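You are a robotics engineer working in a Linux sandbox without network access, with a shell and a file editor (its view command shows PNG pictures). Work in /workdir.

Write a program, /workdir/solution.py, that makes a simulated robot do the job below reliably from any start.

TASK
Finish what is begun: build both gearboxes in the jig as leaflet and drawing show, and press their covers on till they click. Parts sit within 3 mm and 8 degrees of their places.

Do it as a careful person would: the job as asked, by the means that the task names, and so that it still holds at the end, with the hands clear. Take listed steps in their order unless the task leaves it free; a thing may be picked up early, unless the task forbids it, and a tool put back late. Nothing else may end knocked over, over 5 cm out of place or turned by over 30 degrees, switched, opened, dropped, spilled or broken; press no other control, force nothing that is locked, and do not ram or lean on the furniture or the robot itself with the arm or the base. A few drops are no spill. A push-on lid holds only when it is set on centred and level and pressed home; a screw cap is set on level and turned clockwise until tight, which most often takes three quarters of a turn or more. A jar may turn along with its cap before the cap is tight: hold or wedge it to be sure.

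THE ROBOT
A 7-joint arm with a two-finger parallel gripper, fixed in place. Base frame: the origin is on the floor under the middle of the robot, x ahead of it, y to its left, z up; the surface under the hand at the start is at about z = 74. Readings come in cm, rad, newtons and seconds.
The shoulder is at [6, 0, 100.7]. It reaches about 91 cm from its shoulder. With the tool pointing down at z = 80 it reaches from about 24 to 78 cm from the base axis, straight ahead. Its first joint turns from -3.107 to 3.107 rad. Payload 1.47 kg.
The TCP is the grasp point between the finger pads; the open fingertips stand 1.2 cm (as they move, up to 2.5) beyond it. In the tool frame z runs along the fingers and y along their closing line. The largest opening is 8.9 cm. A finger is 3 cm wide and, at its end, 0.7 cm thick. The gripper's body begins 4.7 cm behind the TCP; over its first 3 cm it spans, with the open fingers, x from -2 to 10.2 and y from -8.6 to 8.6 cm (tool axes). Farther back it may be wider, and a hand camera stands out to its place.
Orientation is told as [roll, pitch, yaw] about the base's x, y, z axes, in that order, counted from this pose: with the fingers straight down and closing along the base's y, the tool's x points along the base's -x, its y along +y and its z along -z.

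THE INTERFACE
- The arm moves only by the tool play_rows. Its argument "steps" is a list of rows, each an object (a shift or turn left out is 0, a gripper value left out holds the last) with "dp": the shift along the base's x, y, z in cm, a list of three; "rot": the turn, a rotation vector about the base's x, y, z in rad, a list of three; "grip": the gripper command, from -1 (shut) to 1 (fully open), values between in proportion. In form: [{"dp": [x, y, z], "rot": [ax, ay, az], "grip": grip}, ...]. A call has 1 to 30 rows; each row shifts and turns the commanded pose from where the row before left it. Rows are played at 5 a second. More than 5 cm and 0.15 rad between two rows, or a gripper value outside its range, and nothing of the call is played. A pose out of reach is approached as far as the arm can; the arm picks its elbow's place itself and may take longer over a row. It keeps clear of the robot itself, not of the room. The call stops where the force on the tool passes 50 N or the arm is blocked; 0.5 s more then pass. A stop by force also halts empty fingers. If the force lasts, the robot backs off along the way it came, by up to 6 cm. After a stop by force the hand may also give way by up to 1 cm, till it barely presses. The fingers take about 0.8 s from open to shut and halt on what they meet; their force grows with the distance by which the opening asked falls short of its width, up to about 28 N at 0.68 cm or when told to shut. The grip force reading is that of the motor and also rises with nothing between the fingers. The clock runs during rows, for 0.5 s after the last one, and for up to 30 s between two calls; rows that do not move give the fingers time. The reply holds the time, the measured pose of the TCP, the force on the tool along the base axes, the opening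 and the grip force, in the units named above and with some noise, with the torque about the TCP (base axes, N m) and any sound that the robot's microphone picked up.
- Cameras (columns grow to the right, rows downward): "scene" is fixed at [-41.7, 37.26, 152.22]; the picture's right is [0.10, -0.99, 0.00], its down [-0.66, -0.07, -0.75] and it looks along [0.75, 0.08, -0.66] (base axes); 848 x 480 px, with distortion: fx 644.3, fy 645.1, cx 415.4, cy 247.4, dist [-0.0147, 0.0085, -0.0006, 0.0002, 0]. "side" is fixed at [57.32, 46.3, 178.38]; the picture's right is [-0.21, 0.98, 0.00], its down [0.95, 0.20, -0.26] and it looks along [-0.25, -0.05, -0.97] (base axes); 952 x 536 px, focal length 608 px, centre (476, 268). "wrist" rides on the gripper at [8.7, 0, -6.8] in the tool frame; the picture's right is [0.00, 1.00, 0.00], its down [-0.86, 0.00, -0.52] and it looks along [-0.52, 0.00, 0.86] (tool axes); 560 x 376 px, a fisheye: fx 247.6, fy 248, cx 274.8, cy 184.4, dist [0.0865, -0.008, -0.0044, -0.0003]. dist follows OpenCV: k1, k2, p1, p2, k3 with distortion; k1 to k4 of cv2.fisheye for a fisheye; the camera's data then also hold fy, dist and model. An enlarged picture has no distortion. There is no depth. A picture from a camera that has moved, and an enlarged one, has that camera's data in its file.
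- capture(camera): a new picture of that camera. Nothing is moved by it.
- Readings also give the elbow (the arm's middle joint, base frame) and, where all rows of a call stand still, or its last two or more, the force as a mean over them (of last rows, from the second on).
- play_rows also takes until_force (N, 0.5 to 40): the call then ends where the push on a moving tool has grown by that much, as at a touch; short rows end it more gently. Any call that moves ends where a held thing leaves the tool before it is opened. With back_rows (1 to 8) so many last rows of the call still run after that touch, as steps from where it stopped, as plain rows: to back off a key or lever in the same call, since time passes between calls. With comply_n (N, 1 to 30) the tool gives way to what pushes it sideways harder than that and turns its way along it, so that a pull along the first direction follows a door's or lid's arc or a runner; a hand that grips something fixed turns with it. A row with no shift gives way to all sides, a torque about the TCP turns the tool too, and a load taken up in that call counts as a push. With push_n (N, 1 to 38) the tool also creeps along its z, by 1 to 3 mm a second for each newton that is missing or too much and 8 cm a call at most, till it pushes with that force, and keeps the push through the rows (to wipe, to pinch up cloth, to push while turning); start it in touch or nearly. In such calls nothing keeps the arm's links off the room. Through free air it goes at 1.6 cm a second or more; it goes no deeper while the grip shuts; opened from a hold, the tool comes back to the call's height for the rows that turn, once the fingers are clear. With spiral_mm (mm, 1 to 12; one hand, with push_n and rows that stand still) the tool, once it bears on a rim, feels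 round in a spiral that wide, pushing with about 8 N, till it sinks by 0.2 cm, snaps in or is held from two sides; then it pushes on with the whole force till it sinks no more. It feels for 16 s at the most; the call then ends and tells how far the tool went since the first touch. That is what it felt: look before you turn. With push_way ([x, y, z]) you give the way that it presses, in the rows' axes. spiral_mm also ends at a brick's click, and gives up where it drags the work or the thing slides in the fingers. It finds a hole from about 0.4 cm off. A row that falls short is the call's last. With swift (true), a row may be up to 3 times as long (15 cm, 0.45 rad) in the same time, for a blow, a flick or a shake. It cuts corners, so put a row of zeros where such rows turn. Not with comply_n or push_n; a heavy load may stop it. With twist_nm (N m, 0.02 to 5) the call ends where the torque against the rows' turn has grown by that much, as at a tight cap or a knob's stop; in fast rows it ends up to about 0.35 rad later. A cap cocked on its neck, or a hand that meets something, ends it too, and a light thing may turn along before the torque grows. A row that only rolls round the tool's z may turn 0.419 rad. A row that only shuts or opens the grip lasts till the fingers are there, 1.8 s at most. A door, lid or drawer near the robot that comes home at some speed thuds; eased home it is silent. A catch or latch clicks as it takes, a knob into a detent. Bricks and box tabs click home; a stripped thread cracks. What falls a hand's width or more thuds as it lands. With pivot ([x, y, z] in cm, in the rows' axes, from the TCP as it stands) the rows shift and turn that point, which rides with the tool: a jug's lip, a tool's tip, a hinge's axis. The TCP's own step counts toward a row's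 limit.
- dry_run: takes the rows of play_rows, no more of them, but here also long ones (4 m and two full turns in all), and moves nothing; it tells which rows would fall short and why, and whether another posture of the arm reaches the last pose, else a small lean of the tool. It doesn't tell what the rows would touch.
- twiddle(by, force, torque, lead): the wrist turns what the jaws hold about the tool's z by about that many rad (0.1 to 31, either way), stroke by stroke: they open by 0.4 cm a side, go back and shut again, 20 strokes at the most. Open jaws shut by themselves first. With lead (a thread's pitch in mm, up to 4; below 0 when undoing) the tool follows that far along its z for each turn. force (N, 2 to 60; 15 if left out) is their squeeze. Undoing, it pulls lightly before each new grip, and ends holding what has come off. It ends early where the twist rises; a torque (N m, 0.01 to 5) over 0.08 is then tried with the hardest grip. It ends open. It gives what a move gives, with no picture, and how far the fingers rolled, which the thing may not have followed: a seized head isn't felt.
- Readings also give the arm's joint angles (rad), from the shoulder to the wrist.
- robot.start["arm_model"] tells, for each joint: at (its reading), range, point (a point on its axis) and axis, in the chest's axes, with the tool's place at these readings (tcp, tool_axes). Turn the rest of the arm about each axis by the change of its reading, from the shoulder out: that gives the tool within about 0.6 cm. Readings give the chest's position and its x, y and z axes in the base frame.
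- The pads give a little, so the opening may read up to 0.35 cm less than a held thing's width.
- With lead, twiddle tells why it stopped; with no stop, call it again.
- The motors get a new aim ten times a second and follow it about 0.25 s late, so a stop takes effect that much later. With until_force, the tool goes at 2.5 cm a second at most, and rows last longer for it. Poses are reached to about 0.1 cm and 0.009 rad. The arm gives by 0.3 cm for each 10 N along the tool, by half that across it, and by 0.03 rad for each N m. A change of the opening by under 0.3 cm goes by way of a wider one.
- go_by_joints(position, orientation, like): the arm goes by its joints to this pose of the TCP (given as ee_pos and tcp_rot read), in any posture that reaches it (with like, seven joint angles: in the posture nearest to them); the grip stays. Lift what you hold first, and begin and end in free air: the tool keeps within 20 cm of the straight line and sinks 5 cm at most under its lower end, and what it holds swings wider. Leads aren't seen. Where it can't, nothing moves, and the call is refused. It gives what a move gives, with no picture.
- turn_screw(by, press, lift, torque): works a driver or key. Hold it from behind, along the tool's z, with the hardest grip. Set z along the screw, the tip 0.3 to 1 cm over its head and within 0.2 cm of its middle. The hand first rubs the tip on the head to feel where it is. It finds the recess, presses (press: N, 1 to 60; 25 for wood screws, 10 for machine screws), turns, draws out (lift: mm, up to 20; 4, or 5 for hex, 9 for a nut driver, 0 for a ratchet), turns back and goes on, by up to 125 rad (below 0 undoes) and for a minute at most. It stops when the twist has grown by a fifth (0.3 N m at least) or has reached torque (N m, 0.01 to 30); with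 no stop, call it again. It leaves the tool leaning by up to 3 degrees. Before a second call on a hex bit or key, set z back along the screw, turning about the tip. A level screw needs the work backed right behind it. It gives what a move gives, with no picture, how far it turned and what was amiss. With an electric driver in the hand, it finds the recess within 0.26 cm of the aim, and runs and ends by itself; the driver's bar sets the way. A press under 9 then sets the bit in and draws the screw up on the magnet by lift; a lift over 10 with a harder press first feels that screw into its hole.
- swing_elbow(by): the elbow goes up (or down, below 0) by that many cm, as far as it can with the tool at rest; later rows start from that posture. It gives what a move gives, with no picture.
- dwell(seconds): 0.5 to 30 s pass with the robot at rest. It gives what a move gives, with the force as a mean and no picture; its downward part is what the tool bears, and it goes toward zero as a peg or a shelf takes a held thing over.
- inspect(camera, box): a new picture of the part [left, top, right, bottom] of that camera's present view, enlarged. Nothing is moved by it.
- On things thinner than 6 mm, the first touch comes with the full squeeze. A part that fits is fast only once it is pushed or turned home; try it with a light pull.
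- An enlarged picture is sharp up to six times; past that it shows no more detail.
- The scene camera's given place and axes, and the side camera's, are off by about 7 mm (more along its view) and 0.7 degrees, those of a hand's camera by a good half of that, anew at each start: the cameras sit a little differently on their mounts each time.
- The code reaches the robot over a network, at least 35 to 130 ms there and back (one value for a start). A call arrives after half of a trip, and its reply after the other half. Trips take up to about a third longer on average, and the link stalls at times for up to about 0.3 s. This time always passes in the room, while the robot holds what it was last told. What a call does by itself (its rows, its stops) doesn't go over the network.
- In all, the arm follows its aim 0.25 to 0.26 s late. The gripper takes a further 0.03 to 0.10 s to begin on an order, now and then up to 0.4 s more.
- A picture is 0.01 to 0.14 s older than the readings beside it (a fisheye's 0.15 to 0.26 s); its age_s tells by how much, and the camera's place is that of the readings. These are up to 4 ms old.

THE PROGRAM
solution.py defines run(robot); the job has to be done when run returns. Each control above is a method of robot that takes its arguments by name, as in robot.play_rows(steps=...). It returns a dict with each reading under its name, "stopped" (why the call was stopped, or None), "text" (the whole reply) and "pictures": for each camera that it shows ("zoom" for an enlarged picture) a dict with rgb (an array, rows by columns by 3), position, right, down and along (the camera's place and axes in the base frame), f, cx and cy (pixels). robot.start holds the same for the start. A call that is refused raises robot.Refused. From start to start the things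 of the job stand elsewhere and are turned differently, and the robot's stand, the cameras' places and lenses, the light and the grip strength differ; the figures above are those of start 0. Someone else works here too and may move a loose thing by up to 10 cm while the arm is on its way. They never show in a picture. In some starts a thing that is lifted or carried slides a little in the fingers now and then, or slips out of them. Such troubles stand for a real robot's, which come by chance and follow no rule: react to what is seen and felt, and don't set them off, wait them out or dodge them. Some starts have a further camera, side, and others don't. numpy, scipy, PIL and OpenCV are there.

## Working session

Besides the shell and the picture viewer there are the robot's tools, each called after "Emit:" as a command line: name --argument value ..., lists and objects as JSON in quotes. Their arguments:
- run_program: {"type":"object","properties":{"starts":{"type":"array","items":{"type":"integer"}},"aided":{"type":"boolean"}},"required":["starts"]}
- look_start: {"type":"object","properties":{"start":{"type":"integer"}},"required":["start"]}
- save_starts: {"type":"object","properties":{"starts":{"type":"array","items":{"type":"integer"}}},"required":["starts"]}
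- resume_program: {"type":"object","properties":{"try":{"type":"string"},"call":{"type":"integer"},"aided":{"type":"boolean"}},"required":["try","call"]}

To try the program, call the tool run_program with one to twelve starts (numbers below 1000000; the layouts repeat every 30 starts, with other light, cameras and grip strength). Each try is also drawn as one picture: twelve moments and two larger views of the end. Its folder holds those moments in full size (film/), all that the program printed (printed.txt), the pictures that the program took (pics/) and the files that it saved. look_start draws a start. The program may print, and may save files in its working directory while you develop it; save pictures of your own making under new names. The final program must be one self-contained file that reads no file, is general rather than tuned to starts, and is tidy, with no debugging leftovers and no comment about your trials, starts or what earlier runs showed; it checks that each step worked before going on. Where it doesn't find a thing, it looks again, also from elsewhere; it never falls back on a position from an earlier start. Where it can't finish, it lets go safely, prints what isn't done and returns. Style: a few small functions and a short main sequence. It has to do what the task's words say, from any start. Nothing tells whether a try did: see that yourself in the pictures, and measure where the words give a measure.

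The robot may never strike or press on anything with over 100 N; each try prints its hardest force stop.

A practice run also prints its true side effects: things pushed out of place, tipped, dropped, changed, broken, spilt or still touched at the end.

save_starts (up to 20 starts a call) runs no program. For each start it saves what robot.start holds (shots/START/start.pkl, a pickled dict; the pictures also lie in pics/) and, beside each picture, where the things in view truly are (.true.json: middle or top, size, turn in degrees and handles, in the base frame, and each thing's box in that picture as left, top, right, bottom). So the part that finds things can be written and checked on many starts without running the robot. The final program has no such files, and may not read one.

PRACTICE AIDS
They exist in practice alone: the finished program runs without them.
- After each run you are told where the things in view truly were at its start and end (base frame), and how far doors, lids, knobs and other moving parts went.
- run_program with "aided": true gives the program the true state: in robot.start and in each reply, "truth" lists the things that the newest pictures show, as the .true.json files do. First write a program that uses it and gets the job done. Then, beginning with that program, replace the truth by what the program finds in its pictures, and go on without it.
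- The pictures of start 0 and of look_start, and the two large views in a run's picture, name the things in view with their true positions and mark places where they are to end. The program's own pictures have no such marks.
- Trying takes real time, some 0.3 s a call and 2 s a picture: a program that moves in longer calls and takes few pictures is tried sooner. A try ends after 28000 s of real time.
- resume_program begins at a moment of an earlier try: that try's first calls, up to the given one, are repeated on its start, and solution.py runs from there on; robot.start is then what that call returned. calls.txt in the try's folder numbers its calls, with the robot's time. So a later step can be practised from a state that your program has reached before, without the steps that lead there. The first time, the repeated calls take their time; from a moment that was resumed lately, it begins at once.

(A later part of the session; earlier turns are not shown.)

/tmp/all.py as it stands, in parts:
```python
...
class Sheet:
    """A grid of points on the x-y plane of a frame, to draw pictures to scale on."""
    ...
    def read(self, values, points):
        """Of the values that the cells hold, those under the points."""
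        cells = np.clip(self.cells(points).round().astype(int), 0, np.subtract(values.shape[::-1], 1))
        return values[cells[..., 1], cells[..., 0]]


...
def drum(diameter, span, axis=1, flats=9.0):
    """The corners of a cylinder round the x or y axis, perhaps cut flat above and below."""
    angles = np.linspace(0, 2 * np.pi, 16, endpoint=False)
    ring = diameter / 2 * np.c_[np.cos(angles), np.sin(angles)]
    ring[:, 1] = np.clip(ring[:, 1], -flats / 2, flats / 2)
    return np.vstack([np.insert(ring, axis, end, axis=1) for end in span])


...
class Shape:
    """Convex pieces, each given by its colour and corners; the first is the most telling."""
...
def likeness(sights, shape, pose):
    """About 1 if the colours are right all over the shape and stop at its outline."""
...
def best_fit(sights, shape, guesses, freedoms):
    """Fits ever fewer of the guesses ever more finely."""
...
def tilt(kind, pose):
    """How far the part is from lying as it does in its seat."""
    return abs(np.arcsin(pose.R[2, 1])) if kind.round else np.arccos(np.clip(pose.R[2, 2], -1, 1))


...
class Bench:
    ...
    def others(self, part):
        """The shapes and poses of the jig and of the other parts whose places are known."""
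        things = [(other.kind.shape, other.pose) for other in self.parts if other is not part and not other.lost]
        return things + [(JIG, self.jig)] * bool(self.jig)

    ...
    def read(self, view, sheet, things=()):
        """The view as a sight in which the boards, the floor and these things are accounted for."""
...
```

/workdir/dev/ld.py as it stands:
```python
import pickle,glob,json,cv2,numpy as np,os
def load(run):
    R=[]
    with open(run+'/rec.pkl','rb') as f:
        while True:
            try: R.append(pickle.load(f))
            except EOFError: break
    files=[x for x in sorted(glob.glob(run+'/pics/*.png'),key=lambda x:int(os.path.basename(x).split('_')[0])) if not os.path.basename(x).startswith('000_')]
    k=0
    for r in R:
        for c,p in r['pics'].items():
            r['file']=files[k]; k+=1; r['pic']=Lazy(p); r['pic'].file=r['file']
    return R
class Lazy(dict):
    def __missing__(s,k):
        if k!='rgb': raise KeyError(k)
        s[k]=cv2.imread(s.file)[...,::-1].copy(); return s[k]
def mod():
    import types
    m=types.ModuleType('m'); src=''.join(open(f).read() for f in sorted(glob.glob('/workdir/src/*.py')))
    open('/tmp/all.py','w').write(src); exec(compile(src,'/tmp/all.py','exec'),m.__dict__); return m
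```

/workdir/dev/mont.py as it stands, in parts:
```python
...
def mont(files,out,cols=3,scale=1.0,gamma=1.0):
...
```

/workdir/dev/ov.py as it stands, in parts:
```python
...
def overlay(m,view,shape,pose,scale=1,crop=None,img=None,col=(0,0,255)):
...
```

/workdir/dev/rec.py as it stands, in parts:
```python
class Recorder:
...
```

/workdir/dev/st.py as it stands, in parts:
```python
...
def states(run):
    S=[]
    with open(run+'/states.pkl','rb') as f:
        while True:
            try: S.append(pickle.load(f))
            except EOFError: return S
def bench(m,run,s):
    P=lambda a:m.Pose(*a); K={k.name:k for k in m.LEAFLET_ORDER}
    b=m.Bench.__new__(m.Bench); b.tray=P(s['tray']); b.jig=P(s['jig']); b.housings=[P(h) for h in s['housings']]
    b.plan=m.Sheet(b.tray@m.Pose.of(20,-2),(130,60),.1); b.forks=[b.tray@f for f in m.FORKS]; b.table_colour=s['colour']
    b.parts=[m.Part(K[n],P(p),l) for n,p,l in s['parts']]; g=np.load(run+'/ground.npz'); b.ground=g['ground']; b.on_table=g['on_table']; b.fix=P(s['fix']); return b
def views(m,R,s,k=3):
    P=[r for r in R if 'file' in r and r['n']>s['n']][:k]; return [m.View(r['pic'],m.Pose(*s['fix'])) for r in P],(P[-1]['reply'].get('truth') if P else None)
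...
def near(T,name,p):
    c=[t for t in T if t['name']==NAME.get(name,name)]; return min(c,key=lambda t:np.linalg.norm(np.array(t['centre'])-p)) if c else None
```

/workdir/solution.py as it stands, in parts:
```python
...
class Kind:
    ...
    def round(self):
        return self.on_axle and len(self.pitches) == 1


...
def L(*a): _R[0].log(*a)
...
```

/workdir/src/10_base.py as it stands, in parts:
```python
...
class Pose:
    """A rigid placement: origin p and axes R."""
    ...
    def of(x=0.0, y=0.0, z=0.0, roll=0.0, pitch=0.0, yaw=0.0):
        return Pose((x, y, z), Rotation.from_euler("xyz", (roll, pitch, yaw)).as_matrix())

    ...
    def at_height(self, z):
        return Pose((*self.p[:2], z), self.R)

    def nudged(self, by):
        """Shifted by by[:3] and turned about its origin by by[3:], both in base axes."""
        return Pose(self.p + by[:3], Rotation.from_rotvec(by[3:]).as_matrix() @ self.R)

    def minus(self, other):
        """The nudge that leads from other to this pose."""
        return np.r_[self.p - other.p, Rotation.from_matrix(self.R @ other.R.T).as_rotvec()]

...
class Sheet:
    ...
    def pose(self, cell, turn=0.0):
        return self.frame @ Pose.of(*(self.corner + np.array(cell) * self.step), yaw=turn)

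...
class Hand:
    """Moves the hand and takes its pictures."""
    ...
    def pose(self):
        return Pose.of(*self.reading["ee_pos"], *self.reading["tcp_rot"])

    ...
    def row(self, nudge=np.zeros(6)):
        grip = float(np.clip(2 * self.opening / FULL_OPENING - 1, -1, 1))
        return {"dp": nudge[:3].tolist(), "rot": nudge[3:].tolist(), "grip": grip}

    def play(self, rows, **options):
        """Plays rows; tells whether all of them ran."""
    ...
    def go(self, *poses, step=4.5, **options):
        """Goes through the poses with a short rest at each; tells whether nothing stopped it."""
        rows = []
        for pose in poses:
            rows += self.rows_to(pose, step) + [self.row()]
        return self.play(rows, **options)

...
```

```bash
cd /workdir && ls; ls runs; cat runs/015_start2/log.txt | head -80
```

```text
dev
pics
runs
shots
solution.py
src
src_old
start0
v
003_start7
004_start3
005_start3
006_start3
007_start3
008_start3
009_start0
009_start12
009_start20
009_start21
009_start22
009_start24
009_start27
009_start9
010_start1
010_start2
010_start20
010_start4
011_start10
011_start11
011_start13
011_start14
011_start15
011_start16
011_start5
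011_start7
011_start8
011_start9
012_start10
012_start15
012_start7
013_start24
013_start27
013_start9
014_start13
014_start19
014_start2
014_start4
015_start2
[30 44s] sweep [-9 12 33 54] -7
[55 80s]   housing [-0.01  2.32  0.  ] y-0 0.0 err [-0.09  0.05]
[64 90s]   housing [-0.04 -2.08  0.  ] y-0 0.0 err [-0.12  0.04]
[64 90s] parts 34s cove [ 15.8 -12.9] | cove [26.6 -9.1] | rack [-7.1 -9.1] | rack [-0.  8.] | moto [-11.   -4.1] | moto [ -8.9 -16.9] | stop [-23.5   1.2] | stop [-23.5   6.2] | crow [-27.9   6.1] | step LOST | cam  [-14.7   1.1] | crow [-27.9   1.1] | step LOST | cam  [-14.8   6.1]
[64 90s] install motor 0
[73 129s]   measure motor [-10.96  -4.05   0.84] y4 tilt 7 like 0.73 1s err [-0.07 -0.02  0.04] dy -1 t0
[73 129s] STAGE motor w 3.16 pick [-10.96  -4.09   0.1 ] y-85 [0. 0.] release [-13.48  -7.66   0.15] y-85 [0. 0.] tilt 0
[101 172s]   measure motor [-13.58  -7.67   0.87] y5 tilt 1 like 0.68 1s err [-0.15  0.03  0.07] dy 1 t0
[130 212s]   measure motor [-3.76  2.31  1.82] y-0 tilt 4 like 0.63 1s err [ 0.06 -0.02 -0.08] dy 1 t0
[130 212s]   housing [-0.02  2.33  0.  ] y0 0.1 err [-0.09  0.06]
[130 212s]   seated motor [ 0.11 -0.01 -0.03] [ 0. -4. -0.]
[130 212s] install motor 1
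[139 224s]   measure motor [ -9.17 -15.93 -25.25] y-142 tilt 80 like 0.66 6s err [ -6.35  -6.4  -26.05] dy 198 t0
[139 224s] NO MOVE motor
[139 224s] SWEEP [14.] -19
[143 236s]   EXAMINE lost motor [-3.04 -9.65  1.  ] y17
[152 248s]   measure motor [-2.92 -9.53  0.8 ] y18 tilt 47 like 0.74 6s err [-0.1   0.01  0.  ] dy -2 t0
[152 248s] STAGE motor w 2.33 pick [-3.25 -9.34  1.29] y-71 [  4. -15.] release [ -0.84 -10.75   1.37] y-71 [ 0. 30.] tilt 2
[168 284s]    # stopped in row 9: the force on the tool changed by as much as was asked; the commanded pose now lies on the row's line, as far along as the tool got  [] [32.6, 27.62, 77.68] 2.55
[173 293s]   unwind [1.094, -0.028, -0.302, 2.278, -0.014, 0.888, -1.548]
[182 305s]   measure motor [ -0.69 -10.67   1.1 ] y25 tilt 51 like 0.81 6s err [-0.14  0.    0.1 ] dy 5 t57
[182 305s] STAGE motor w 3.16 pick [-1.   -9.99  1.44] y-66 [ 8. 45.] release [-0.99 -9.97  0.46] y-66 [ 0. -5.] tilt 1
[207 349s]   measure motor [ -0.66 -10.6    0.88] y25 tilt 4 like 0.76 1s err [-0.18 -0.    0.08] dy 1 t0
[234 388s]   measure motor [-3.91 -2.21  1.98] y0 tilt 4 like 0.64 1s err [-0.1  -0.02  0.08] dy -0 t0
[234 388s]   housing [-0.08 -2.11  0.  ] y0 0.1 err [-0.16  0.01]
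[234 388s]   seated motor [ 0.02 -0.1   0.13] [-0. -4. -0.]
[234 388s] install crown wheel 0
[243 400s]   measure crown wheel [-27.96   6.16   1.63] y-0 tilt 0 like 0.65 1s err [-0.1   0.01  0.03] dy -0 t90
[273 440s]   measure crown wheel [-1.56  2.44  2.04] y6 tilt 7 like 0.75 1s err [-0.08  0.03  0.04] dy 2 t97
[273 440s]   housing [-0.04  2.38  0.  ] y0 0.4 err [-0.11 -0.03]
[273 440s]   NOT SEATED crown wheel [0.21 0.07 0.24] [-7. -0.  6.]
[273 440s] STAGE crown wheel w 0.26 pick [-1.12  3.01  2.38] y6 [-7.  0.] release [-18.67   1.64   2.05] y-0 [0. 0.] tilt 0
[284 460s]    # stopped in row 6: the force on the tool changed by as much as was asked; the commanded pose now lies on the row's line, as far along as the tool got  [] [29.38, 49.99, 79.45] 0.25
[296 473s]   measure crown wheel NONE 4s
[296 473s] SWEEP [4.] -2
[300 481s]   EXAMINE lost crown wheel [-19.97  -4.26   1.  ] y41
[309 493s]   measure crown wheel [-19.95  -4.24   0.95] y39 tilt 49 like 0.73 5s err [-0.08 -0.    0.05] dy 105 t140
[309 493s] STAGE crown wheel w 1.40 pick [-19.37  -4.95   0.84] y-51 [  0. -30.] release [-19.17   0.61   1.1 ] y-90 [ 0. 15.] tilt 4
[320 517s]   SETTLE failed [-0.1  -0.06 -0.06 -0.    0.    0.  ]
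[325 528s]    # stopped in row 7: the force on the tool changed by as much as was asked; the commanded pose now lies on the row's line, as far along as the tool got  [] [27.75, 49.24, 78.18] 1.35
[330 538s]   unwind [1.183, 0.108, 0.016, 2.112, -0.002, 0.925, -1.148]
[339 550s]   measure crown wheel [-20.11   0.46   1.1 ] y46 tilt 18 like 0.68 6s err [-0.03 -0.03  0.  ] dy -13 t68
[339 550s] NO MOVE crown wheel
[348 567s]   measure crown wheel [-20.11   0.47   1.15] y45 tilt 18 like 0.69 6s err [-0.03 -0.02  0.05] dy -13 t68
[348 567s] NO MOVE crown wheel
[357 583s]   measure crown wheel [-20.1    0.47   1.12] y45 tilt 18 like 0.69 7s err [-0.02 -0.02  0.02] dy -13 t68
[357 583s] NO MOVE crown wheel
[366 600s]   measure crown wheel [-20.12   0.47   1.14] y45 tilt 19 like 0.67 6s err [-0.04 -0.03  0.04] dy -13 t68
[366 600s] NO MOVE crown wheel
[375 616s]   measure crown wheel [-20.11   0.47   1.13] y46 tilt 19 like 0.69 6s err [-0.04 -0.02  0.03] dy -12 t68
[375 616s] NO MOVE crown wheel
[384 632s]   measure crown wheel [-20.11   0.48   1.17] y45 tilt 19 like 0.68 7s err [-0.03 -0.02  0.07] dy -13 t68
[384 632s] NO MOVE crown wheel
[393 650s]   measure crown wheel [-20.12   0.46   1.09] y45 tilt 19 like 0.70 7s err [-0.04 -0.03 -0.01] dy -13 t68
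[393 650s] NO MOVE crown wheel
[394 660s] end 160
```

View /workdir/start0/pics/000_side.png

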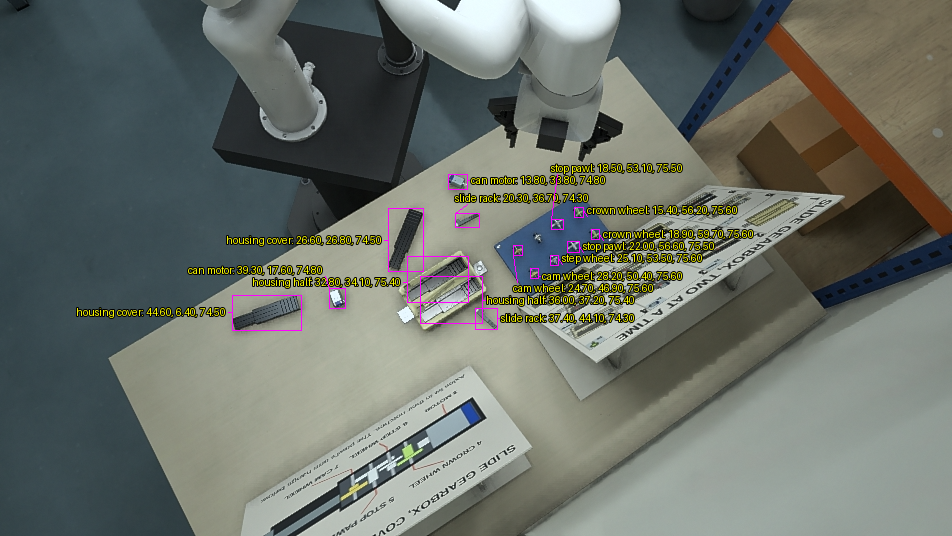

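```bash
cd /workdir && cat dev/aided1.py dev/exp_drop.py dev/lib0.py dev/lib1.py
```

```text
def run(robot):
    np.set_printoptions(precision=2, suppress=True, linewidth=200)
    truth = robot.start['truth']; robot = Recorder(robot); h = Hand(robot); L = robot.log
    def tp(t): return Pose.of(*t['centre'], yaw=np.radians(t['yaw']))
    def see(points=None):
        if points is None: h.look()
        else: h.zoom(points)
        return robot.lastpic['truth']
    def near(T, name, p): 
        c = [t for t in T if t['name'] == name]
        return min(c, key=lambda t: np.linalg.norm(np.array(t['centre']) - p)) if c else None
    H = [t for t in truth if t['name'] == 'housing half']
    jig = Pose.of(*np.mean([t['centre'] for t in H], 0)[:2], 74, yaw=np.radians(H[0]['yaw']))
    inv = jig.inverse()
    def travel(goal, z=83):
        a, b = inv(h.aim.p), inv(goal.p)
        up = h.aim.at_height(max(z, min(h.aim.p[2], 100)))
        if abs(wrist_yaw(goal) - h.yaw) > .3:
            ok = h.go(up, Pose(jig((a[0], min(a[1], -5), up.p[2] - 74)), h.aim.R), Pose(jig((b[0], min(b[1], -5), z - 74)), goal.R), goal.at_height(z))
        else: ok = h.go(up, goal.at_height(z))
        if not ok: L('travel stopped', h.reading['joint angles'])
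        return ok
    h.opening = 3; travel(jig @ Pose.of(0, -5, 0), 92)
    def posture():
        q = h.reading['joint angles']
        if abs(q[2]) < .7: return
        p = Pose(jig((inv(h.aim.p)[0], -8, 16)), h.aim.R); h.go(p); q = h.reading['joint angles']
        h.reading = robot.go_by_joints(position=p.p.tolist(), orientation=Rotation.from_matrix(p.R).as_euler('xyz').tolist(), like=[bearing(p), 0, 0, 2, 0, 1, bearing(p) - h.yaw - np.pi])
        L('posture', q, h.reading['joint angles'], h.pose.minus(p)); h.take_stock()
    posture()
    # name: grip offset (x, y), tip z, open, shut, release, seat u, v
    K = {'can motor': (-.3, 0, 74.5, 3.2, 1.4, 2.6, -3.85, 0), 'crown wheel': (0, 0, 75.0, 3, 1.8, 2.7, -1.73, 0), 'stop pawl': (0, 0, 75.0, 3, 1.8, 2.7, .23, 0),
         'step wheel': (0, 0, 75.0, 3, 1.8, 2.7, -.76, 0), 'cam wheel': (0, 0, 75.0, 3, 1.8, 2.7, 1.25, 0),
         'slide rack': (-.6, .26, 74.15, 2.2, .2, 1.3, 4.31, -.06), 'housing cover': (-.5, 0, 74.35, 4, 1.8, 3.4, 0, 0)}
    def report(T, box, tag):
        b = tp(near(T, 'housing half', box.p)); out = []
        for t in T:
            q = b.inverse()(t['centre'])
            if t['name'] in K and abs(q[1]) < 1.8 and abs(q[0]) < 7:
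                k = K[t['name']]; out.append(f"{t['name'][:5]} {q[0]-k[6]:.2f} {q[1]-k[7]:.2f} z{t['centre'][2]} y{t['yaw']-np.degrees(jig.yaw):.0f} t{t['tilt']}")
        L('   ', tag, inv(b.p)[:2], ' | '.join(out))
    for name, k in K.items():
        for t, box in zip([t for t in truth if t['name'] == name], H):
            box = tp(box); part = tp(t)
            if name == 'stop pawl': part = part @ Pose.of(0.05)
            if np.hypot(part.p[0] - 6, part.p[1]) > 71: L('skip far', name); continue
            flip = 0 if 'wheel' in name or 'pawl' in name else np.pi * ((inv @ part).R[1, 0] < 0)
            grip = Pose.of(k[0], k[1], 0, yaw=flip)
            h.opening = k[3]; posture()
            for _ in range(3):
                g = (part @ grip).at_height(k[2] + 2.49); travel(g)
                t2 = near(see(), name, part.p)
                if t2 and np.linalg.norm(np.array(t2['centre']) - t['centre']) > .3: L('MOVED', t, t2); t = t2; part = tp(t)
                else: break
            if not (h.go(g.shifted(2 * UP)) and h.go(g, step=.5, until_force=8)): L('blocked', name); continue
            h.settle(g); e = h.pose.minus(g)[:3] @ g.R
            h.opening = k[4]; h.play([h.row()] * 5); w0 = h.width; hold = h.pose.inverse() @ part
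            def inhand(tag):
                t3 = near(see(h.pose(block(3, 3, -3, -2))), name, h.pose(hold.p))
                if t3 is None: L('  LOST', tag, h.width); return
                q = h.pose.inverse() @ tp(t3); d = q.p - hold.p + [.05 * (name == 'stop pawl'), 0, 0]
                if np.abs(d).max() > .12 or abs(h.width - w0) > .05 or t3['tilt'] != t['tilt']: L('  SLID', tag, d, round(np.degrees(wrapped(q.yaw - hold.yaw))), t3['tilt'], h.width)
            L(name, 'grip', w0, e)
            h.go(g.shifted(1.5 * UP), step=.5); h.go(g.at_height(83)); inhand('lifted')
            seat = box @ Pose.of(k[6], k[7]); goal = (seat @ hold.inverse()).at_height(76.08 + 2.49 + (name == 'housing cover') * .8)
            travel(goal, 82); robot.tag = 'housing'
            box = tp(near(see(box(block(12, 3, .6, .6))), 'housing half', box.p)); robot.tag = ''
            seat = box @ Pose.of(k[6], k[7]); goal = (seat @ hold.inverse()).at_height(goal.p[2])
            if h.width < w0 - .3: L('  DROPPED', h.width); see(); continue
            h.go(goal.shifted(1 * UP)); h.go(goal, step=.4, until_force=5); h.settle(goal); inhand('at seat')
            if name == 'housing cover':
                h.go(goal.shifted(-1 * UP), step=.1, until_force=4); L('  press', h.pose.p[2], h.sounds[-2:])
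                h.go(h.aim.shifted(-1 * UP), step=.1, until_force=12); L('  press', h.pose.p[2], h.sounds[-2:])
            h.open_to(k[5]); h.go(h.aim.at_height(83)); robot.tag = 'after'
            report(see(box(block(12, 3, .6, .6))), box, 'after'); robot.tag = ''
    h.go(h.aim.at_height(92))


def run(robot):
    np.set_printoptions(precision=2, suppress=True, linewidth=200)
    import pickle
    truth = robot.start['truth']; robot = Recorder(robot); h = Hand(robot); L = robot.log
    misfit, tray = min((spot_tray(View(p)) for p in robot.start['pictures'].values()), key=lambda x: x[0])
    h.opening = 3.0
    h.go(Pose((tray @ Pose.of(0, -5)).at_height(h.pose.p[2]).p), tray @ Pose.of(3, -2, 18))
    robot.tag = 'first'; misfit, tray = spot_tray(h.look()); V = []; robot.tag = 'cal'
    for yaw, s in ((np.pi, -1), (0, 1)):
        h.go(Pose(tray((8, -8, 14)), h.aim.R), tray @ Pose.of(8, -8, 14, yaw=yaw))
        for U in (-8.8 * s, 8.8 * s):
            for d, z in ((0, 11), (6, 7)):
                h.go(tray @ Pose.of(U + s * d, -1, z, yaw=yaw)); V.append(h.zoom(tray(block(1.5, 11.5, .6, .6, x=U))))
    h.fix, tray = solve_mount(V, tray); pickle.dump((h.fix.p, h.fix.R, tray.p, tray.R), open('cal.pkl', 'wb'))
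    robot.tag = 'over'
    for x in (-12, 10, 32, 50): h.go(tray @ Pose.of(x, -8, 18)); h.look()
    def views(c, tag):
        robot.tag = tag
        for x, y, z in ((8.7, 0, 5.5), (1, 0, 6), (6, -7, 5.5)):
            h.go(Pose(c, tray.R) @ Pose.of(x, y, z)); h.zoom(c + block(3, 3, -1, 1))
    rng = np.random.default_rng(int(tray.p[0] * 100))
    W = list(zip(('crown wheel', 'stop pawl', 'step wheel', 'cam wheel'), (-6.6, -2.2, 2.2, 6.6)))
    for name, u in W: views(tray((u, -2.5, 1.6)), 'fork ' + name)
    jig = tray @ Pose.of(21.38, -3.54)
    spots = [tray((-4.4, -.5, 0)), tray((4.5, 0, 0)), tray((12, -1, 0)), tray((-3, -8, 0)), tray((5, -8, 0)), jig((-2, 2.2, 0)), jig((1, -2, 0)), jig((-4, 0, 0))]
    jobs = [(n, u, v) for n, u in W for v in (-2.5, 2.5)]; order = rng.permutation(8)
    for (name, u, v), k in zip(jobs, order):
        g = tray @ Pose.of(u, v, 1.6 - .5 + 2.49); h.opening = 3
        h.go(g.at_height(83), g.shifted(UP)); h.go(g, step=.5, until_force=6); h.settle(g)
        h.opening = 1.8; h.play([h.row()] * 5); h.go(g.shifted(UP), step=.5); h.go(g.at_height(80.5))
        a = Pose(spots[k], tray.R).at_height(80.5); rows = h.rows_to(a, 3); h.opening = 2.8
        rows[-1]['grip'] = h.row()['grip']; h.play(rows + [h.row()] * 5); h.go(a.at_height(88)); robot.tag = 'where'; h.look()
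        T = [t for t in robot.lastpic['truth'] if t['name'] == name]
        if not T: L(name, k, 'not seen'); continue
        t = min(T, key=lambda t: np.linalg.norm(np.array(t['centre'][:2]) - a.p[:2]))
        L(name, k, tray.inverse()(spots[k]), '->', tray.inverse()(t['centre']), 'yaw', t['yaw'] - round(np.degrees(tray.yaw)), 'tilt', t['tilt'])
        views(np.array(t['centre']), 'drop ' + name)
import numpy as np, cv2, pickle
from scipy.spatial.transform import Rotation as Rot
R0 = np.diag([-1.0, 1.0, -1.0])
def rz(deg): return Rot.from_euler('z', deg, degrees=True).as_matrix()
class Arm:
    def __init__(s, robot):
        s.r = robot; s.last = robot.start; s.grip = 1.0
    @property
    def pos(s): return np.array(s.last['ee_pos'], float)
    @property
    def rot(s): return Rot.from_euler('xyz', s.last['tcp_rot']).as_matrix()
    def rows(s, steps, **k):
        s.last = s.r.play_rows(steps=steps, **k); return s.last
    def move(s, p, R=None, grip=None, step=4.0, hold=1, **k):
        d = np.array(p, float) - s.pos
        rv = np.zeros(3) if R is None else Rot.from_matrix(R @ s.rot.T).as_rotvec()
        n = int(max(1, np.ceil(np.linalg.norm(d)/step), np.ceil(np.linalg.norm(rv)/0.14)))
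        if grip is not None: s.grip = grip
        rows = [dict(dp=(d/n).tolist(), rot=(rv/n).tolist(), grip=s.grip) for _ in range(n)] + [dict(grip=s.grip)]*hold
        for i in range(0, len(rows), 30): s.rows(rows[i:i+30], **k)
        return s.last
    def px(s, P):
        w = s.last['pictures'].get('wrist') if 'pictures' in s.last else None
        return w
def fish(cam, P):
    d = np.asarray(P, float) - cam['position']
    x, y, z = d @ cam['right'], d @ cam['down'], d @ cam['along']
    r = np.hypot(x, y); t = np.arctan2(r, z); k = cam['dist']
    td = t*(1+k[0]*t**2+k[1]*t**4+k[2]*t**6+k[3]*t**8)
    return np.array([cam['cx']+cam['f']*td*x/r, cam['cy']+cam['fy']*td*y/r])
import numpy as np, cv2, pickle
from scipy.spatial.transform import Rotation as Rot
np.set_printoptions(precision=3,suppress=True,linewidth=200)
def rz(deg): return Rot.from_euler('z', deg, degrees=True).as_matrix()
class Arm:
    def __init__(s, robot):
        s.r = robot; s.last = robot.start; s.grip = 1.0; s.sync()
    def sync(s): s.cp, s.cR = s.pos, s.rot
    @property
    def pos(s): return np.array(s.last['ee_pos'], float)
    @property
    def rot(s): return Rot.from_euler('xyz', s.last['tcp_rot']).as_matrix()
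    def rows(s, steps, **k):
        s.last = s.r.play_rows(steps=steps, **k); return s.last
    def move(s, p=None, R=None, grip=None, step=4.0, hold=1, **k):
        d = np.zeros(3) if p is None else np.array(p, float) - s.cp
        rv = np.zeros(3) if R is None else Rot.from_matrix(R @ s.cR.T).as_rotvec()
        n = int(max(1, np.ceil(np.linalg.norm(d)/step), np.ceil(np.linalg.norm(rv)/0.14)))
        if grip is not None: s.grip = grip
        rows = [dict(dp=(d/n).tolist(), rot=(rv/n).tolist(), grip=s.grip) for _ in range(n)] + [dict(grip=s.grip)]*hold
        s.cp = s.cp + d; s.cR = Rot.from_rotvec(rv).as_matrix() @ s.cR
        for i in range(0, len(rows), 30):
            s.rows(rows[i:i+30], **k)
            if s.last['stopped']: s.sync(); break
        return s.last
    def err(s): return np.r_[(s.pos-s.cp)*10, Rot.from_matrix(s.rot@s.cR.T).as_rotvec()*1000].round(1)
def G(w): return w/8.9*2-1
def fish(cam, P):
    d = np.asarray(P, float) - cam['position']
    x, y, z = d @ cam['right'], d @ cam['down'], d @ cam['along']
    r = np.hypot(x, y); t = np.arctan2(r, z); k = cam['dist']
    td = t*(1+k[0]*t**2+k[1]*t**4+k[2]*t**6+k[3]*t**8)
    return np.array([cam['cx']+cam['f']*td*x/r, cam['cy']+cam['fy']*td*y/r])
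```

```bash
cd /workdir && cat > dev/exp_settle.py <<'EOF'


def run(robot):
    np.set_printoptions(precision=2, suppress=True, linewidth=200)
    robot = Recorder(robot); h = Hand(robot); L = robot.log
    h.opening = 3
    g = Pose.of(36, 37, 86, yaw=-np.pi / 4)
    h.go(h.aim.at_height(100), g.at_height(100), g)
    E = lambda: np.r_[h.pose.minus(h.aim)[:3] * 10, h.pose.minus(h.aim)[3:] * 1000].round(1)
    P = lambda: (h.pose.minus(g)[:3] * 10).round(2)
    def raw(d, n=1, hold=2, **k):
        d = np.r_[d, np.zeros(6 - len(d))] / n
        for _ in range(n): h.aim = h.aim.nudged(d)
        h.play([h.row(d)] * n + [h.row()] * hold, **k)
    L('start', E()); L(h.reading['text'])
    for ax in range(3):
        out = []
        for i in range(12):
            raw(np.eye(3)[ax] * .02); out.append(P())
        L('tiny steps', ax); [L('  ', o) for o in out]
        raw(-np.eye(3)[ax] * .24)
    for name, up, n, hold in (('1row .4', .4, 1, 1), ('1row .4 hold4', .4, 1, 4), ('4rows .4', .4, 4, 2), ('1row 1.5', 1.5, 1, 3), ('1 row .15', .15, 1, 2), ('8rows .4', .4, 8, 2), ('1row 4', 4, 1, 4)):
        out = []
        for i in range(8):
            raw([0, 0, up], 1, 0); raw([0, 0, -up], n, hold); out.append(E())
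        L(name, 'mean', np.mean(out, 0), 'sd', np.std(out, 0))
    for name, k in (('until', dict(until_force=5)), ('comply', dict(comply_n=20)), ('swift', dict(swift=True))):
        out = []
        for i in range(8):
            raw([0, 0, .4], 1, 0); raw([0, 0, -.4], 2, 2, **k); out.append(E())
        L(name, 'mean', np.mean(out, 0), 'sd', np.std(out, 0))
    for name, d in (('yaw', [0, 0, 0, 0, 0, .03]), ('yaw big', [0, 0, 0, 0, 0, .12]), ('x', [.4, 0, 0]), ('y', [0, .4, 0])):
        out = []
        for i in range(8):
            raw(d, 1, 0); raw(-np.array(d), 1, 2); out.append(E())
        L(name, 'mean', np.mean(out, 0), 'sd', np.std(out, 0))
EOF
cat src/10_base.py dev/rec.py dev/exp_settle.py > solution.py; python3 -c "import solution"
```

```text
(no output)
```

Emit:
run_program --starts '[0]'

```text
start 0: the program ran to its end; ended at 293 s after 264 calls; force stops 0; side effects: none; picture: runs/016_start0/film.png
truly, at the start (base frame, cm): housing half middle [36.0, 37.2, 75.4], turned -45.0 degrees; can motor middle [13.8, 33.8, 74.8], turned 77.0 degrees; crown wheel middle [18.9, 59.7, 75.6], turned -45.0 degrees; stop pawl middle [22.0, 56.6, 75.5], turned -45.0 degrees; step wheel middle [25.1, 53.5, 75.6], turned -45.0 degrees; cam wheel middle [28.2, 50.4, 75.6], turned -45.0 degrees; slide rack middle [20.3, 36.7, 74.3], turned -49.0 degrees; housing half middle [32.8, 34.1, 75.4], turned -45.0 degrees; can motor middle [39.3, 17.6, 74.8], turned -145.0 degrees; crown wheel middle [15.4, 56.2, 75.6], turned -45.0 degrees; stop pawl middle [18.5, 53.1, 75.5], turned -45.0 degrees; step wheel middle [21.6, 50.0, 75.6], turned -45.0 degrees; cam wheel middle [24.7, 46.9, 75.6], turned -45.0 degrees; slide rack middle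 [37.4, 44.1, 74.3], turned -121.0 degrees; housing cover middle [26.6, 26.8, 74.5], turned -8.0 degrees; housing cover middle [44.6, 6.4, 74.5], turned -58.0 degrees
truly, at the end (base frame, cm): housing half middle [36.0, 37.2, 75.4], turned -45.0 degrees; can motor middle [13.8, 33.8, 74.8], turned 77.0 degrees; crown wheel middle [18.9, 59.7, 75.6], turned -45.0 degrees; stop pawl middle [22.0, 56.6, 75.5], turned -45.0 degrees; step wheel middle [25.1, 53.5, 75.6], turned -45.0 degrees; cam wheel middle [28.2, 50.4, 75.6], turned -45.0 degrees; slide rack middle [20.3, 36.7, 74.3], turned -49.0 degrees; housing half middle [32.8, 34.1, 75.4], turned -45.0 degrees; can motor middle [39.3, 17.6, 74.8], turned -145.0 degrees; crown wheel middle [15.4, 56.2, 75.6], turned -45.0 degrees; stop pawl middle [18.5, 53.1, 75.5], turned -45.0 degrees; step wheel middle [21.6, 50.0, 75.6], turned -45.0 degrees; cam wheel middle [24.7, 46.9, 75.6], turned -45.0 degrees; slide rack middle [37.4, 44.1, 74.3], turned -121.0 degrees; housing cover middle [26.6, 26.8, 74.5], turned -8.0 degrees; housing cover middle [44.6, 6.4, 74.5], turned -58.0 degrees
```

```bash
cd /workdir && cat runs/016_start0/log.txt
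```

```text
[1 3s] start [2.6 0.  1.5 2.1 2.1 1.4]
[1 3s] time: 3.4
ee_pos: [36.26, 37.0, 86.15]
tcp_rot: [0.0, 0.003, -0.784]
ft_force: [0.9, -0.5, 0.4]
moment: [-0.01, 0.02, 0.01]
grip_width: 2.98
grip_force: 0.0
joint angles: [1.03, 0.168, -0.148, 2.164, 0.038, 0.813, -1.501]
elbow: [11.94, 8.09, 128.84]
joints allow a turn about the tool's z of: [5.236, -1.571]
chest position: [0.01, -0.01, 100.7]
chest axes: [[1.0, 0.0, 0.0], [0.0, 1.0, 0.0], [0.0, 0.0, 1.0]]
[13 17s] tiny steps 0
[13 17s]    [ 2.5 -0.1  0.5]
[13 17s]    [ 2.6 -0.1  0.5]
[13 17s]    [ 2.6 -0.1  0.5]
[13 17s]    [ 2.6 -0.1  0.5]
[13 17s]    [ 1.5 -0.1  0.5]
[13 17s]    [ 1.5 -0.1  0.5]
[13 17s]    [ 1.5 -0.1  0.4]
[13 17s]    [ 1.5 -0.1  0.4]
[13 17s]    [ 2.7 -0.4  0.3]
[13 17s]    [ 2.6 -0.4  0.4]
[13 17s]    [ 2.6 -0.4  0.4]
[13 17s]    [ 2.4  0.9 -0.4]
[26 32s] tiny steps 1
[26 32s]    [ 0.3  0.4 -0.3]
[26 32s]    [ 0.3  0.4 -0.3]
[26 32s]    [ 0.3  0.4 -0.3]
[26 32s]    [ 0.3  0.4 -0.3]
[26 32s]    [ 0.3  0.4 -0.3]
[26 32s]    [ 0.3  0.4 -0.3]
[26 32s]    [-0.4  0.7  0.2]
[26 32s]    [-0.7  1.8  0. ]
[26 32s]    [-0.7  1.8  0. ]
[26 32s]    [-0.4  1.7 -0.7]
[26 32s]    [-0.4  1.7 -0.6]
[26 32s]    [-0.4  1.7 -0.6]
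[39 48s] tiny steps 2
[39 48s]    [-0.2  0.5  0. ]
[39 48s]    [-0.2  0.5 -0.1]
[39 48s]    [ 0.  -0.1  0.9]
[39 48s]    [ 0.  -0.1  0.9]
[39 48s]    [ 0.  -0.1  0.9]
[39 48s]    [ 0.  -0.1  0.9]
[39 48s]    [0.  0.1 2.1]
[39 48s]    [-0.1  0.1  2. ]
[39 48s]    [-0.1  0.1  2. ]
[39 48s]    [-0.1  0.1  2. ]
[39 48s]    [-0.1  0.1  2. ]
[39 48s]    [-0.1  0.1  2. ]
[56 63s] 1row .4 mean [-0.21 -0.07  0.23  2.1   2.1   1.4 ] sd [0.39 0.49 0.25 0.   0.   0.  ]
[72 81s] 1row .4 hold4 mean [-0.34 -0.4   0.39  2.1   2.1   1.4 ] sd [0.57 0.23 0.34 0.   0.   0.  ]
[88 102s] 4rows .4 mean [0.15 0.24 0.25 2.1  2.1  1.4 ] sd [0.38 0.22 0.32 0.   0.   0.  ]
[104 119s] 1row 1.5 mean [-0.19 -0.11 -0.05  2.1   2.1   1.4 ] sd [0.43 0.7  0.3  0.   0.   0.  ]
[120 134s] 1 row .15 mean [ 0.24 -0.01 -0.1   2.1   2.1   1.4 ] sd [0.38 0.25 0.4  0.   0.   0.  ]
[136 161s] 8rows .4 mean [ 0.06  0.   -0.01  2.1   2.1   1.4 ] sd [0.15 0.31 0.37 0.   0.   0.  ]
[152 180s] 1row 4 mean [-0.46  0.01  0.99  2.19  2.19  1.4 ] sd [0.76 0.63 0.89 0.23 0.23 0.  ]
[168 197s] until mean [ 0.14 -0.41  0.29  2.8   2.8   1.4 ] sd [0.33 0.41 0.48 0.   0.   0.  ]
[184 214s] comply mean [ 0.98  0.62 -0.1   2.8   2.8   1.4 ] sd [0.19 0.26 0.39 0.   0.   0.  ]
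[200 231s] swift mean [ 0.8  -0.14  0.18  2.8   2.8   1.4 ] sd [0.61 0.31 0.27 0.   0.   0.  ]
[216 247s] yaw mean [ 0.91 -0.29  0.23  2.1   2.1   0.65] sd [0.45 0.12 0.1  0.61 0.61 0.66]
[232 262s] yaw big mean [ 0.64 -0.26  0.16  2.36  0.26  1.15] sd [0.4  0.3  0.31 0.6  0.69 2.05]
[248 278s] x mean [ 0.71 -0.44  0.14  3.15 -0.35  3.4 ] sd [0.32 0.36 0.24 0.61 0.61 0.  ]
[264 293s] y mean [ 0.68 -0.35  0.3   4.02 -1.23  3.4 ] sd [0.42 0.63 0.18 0.46 0.46 0.  ]
```

```bash
cd /workdir && python3 - <<'EOF'
import json
T=json.load(open('shots/0/pics/000_side.true.json'))['things']
seen=set()
for t in T:
    if t['name'] not in seen: seen.add(t['name']); print(t)
EOF
cat > /tmp/a.py <<'EOF'
import sys; sys.path.insert(0,'/workdir/dev')
from st import *
m=mod(); run='runs/015_start2'; R=load(run); S=[s for s in states(run) if s['kind']=='examine']
sh=m.Shape(("blue", m.drum(2.0, (-1.5, -1.0), 0, 1.55)), ("blue", m.drum(0.9, (-1.7, -1.5), 0)),
    ("grey", m.drum(2.0, (-1.0, 1.0), 0, 1.55)), ("white", m.drum(0.55, (1.2, 1.65), 0)))
ims=[]
for i in (1,2):
    s=S[i]; b=bench(m,run,s); V,T=views(m,R,s); g=m.Pose(*s['guess']); t=near(T,'motor',g.p)
    sheet=m.Sheet(m.Pose(g.p,b.tray.R),(7,7),.03); sights=[b.read(v,sheet,b.others(b.parts[s['part']])) for v in V]
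    p=m.best_fit(sights,sh,[g],m.FREE); print(t['centre'],p.p-t['centre'],np.degrees(m.tilt(m.MOTOR,p)),m.likeness(sights,sh,p))
    for v in V: ims.append(overlay(m,v,sh,p,1.5 if i==1 else 2.5,400))
mont(ims,'v/a.jpg',3)
EOF
python3 /tmp/a.py
```

```text
{'name': 'housing half', 'centre': [36.0, 37.2, 75.4], 'size': [11.4, 2.6, 1.1], 'yaw': -45.0, 'tilt': 0, 'foot_top_z': [74.9, 76.0], 'box': [420, 276, 482, 323]}
{'name': 'can motor', 'centre': [13.8, 33.8, 74.8], 'size': [3.2, 1.9, 1.5], 'yaw': 77.0, 'tilt': 0, 'foot_top_z': [74.0, 75.5], 'box': [448, 174, 467, 189]}
{'name': 'crown wheel', 'centre': [18.9, 59.7, 75.6], 'size': [1.4, 1.4, 2.2], 'yaw': -45.0, 'tilt': 90, 'foot_top_z': [74.9, 76.3], 'box': [591, 229, 599, 239]}
{'name': 'stop pawl', 'centre': [22.0, 56.6, 75.5], 'size': [2.4, 0.8, 2.2], 'yaw': -45.0, 'tilt': 90, 'foot_top_z': [75.1, 75.9], 'box': [567, 241, 579, 252]}
{'name': 'step wheel', 'centre': [25.1, 53.5, 75.6], 'size': [1.3, 1.3, 2.2], 'yaw': -45.0, 'tilt': 90, 'foot_top_z': [74.9, 76.2], 'box': [550, 255, 558, 265]}
{'name': 'cam wheel', 'centre': [28.2, 50.4, 75.6], 'size': [1.4, 1.4, 2.2], 'yaw': -45.0, 'tilt': 90, 'foot_top_z': [74.9, 76.3], 'box': [530, 268, 538, 278]}
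{'name': 'slide rack', 'centre': [20.3, 36.7, 74.3], 'size': [4.6, 1.2, 0.6], 'yaw': -49.0, 'tilt': 0, 'foot_top_z': [74.0, 74.6], 'box': [455, 213, 479, 227]}
{'name': 'housing cover', 'centre': [26.6, 26.8, 74.5], 'size': [11.4, 2.6, 1.0], 'yaw': -8.0, 'tilt': 0, 'foot_top_z': [74.0, 75.0], 'box': [388, 208, 423, 271]}
[26.4, 39.7, 74.8] [-0.09  0.1  -0.03] 5.467746182923067 0.6305399963589084
[40.3, 40.0, 75.9] [-0.01  0.   -0.07] 3.978368277922306 0.5366420247072575
```

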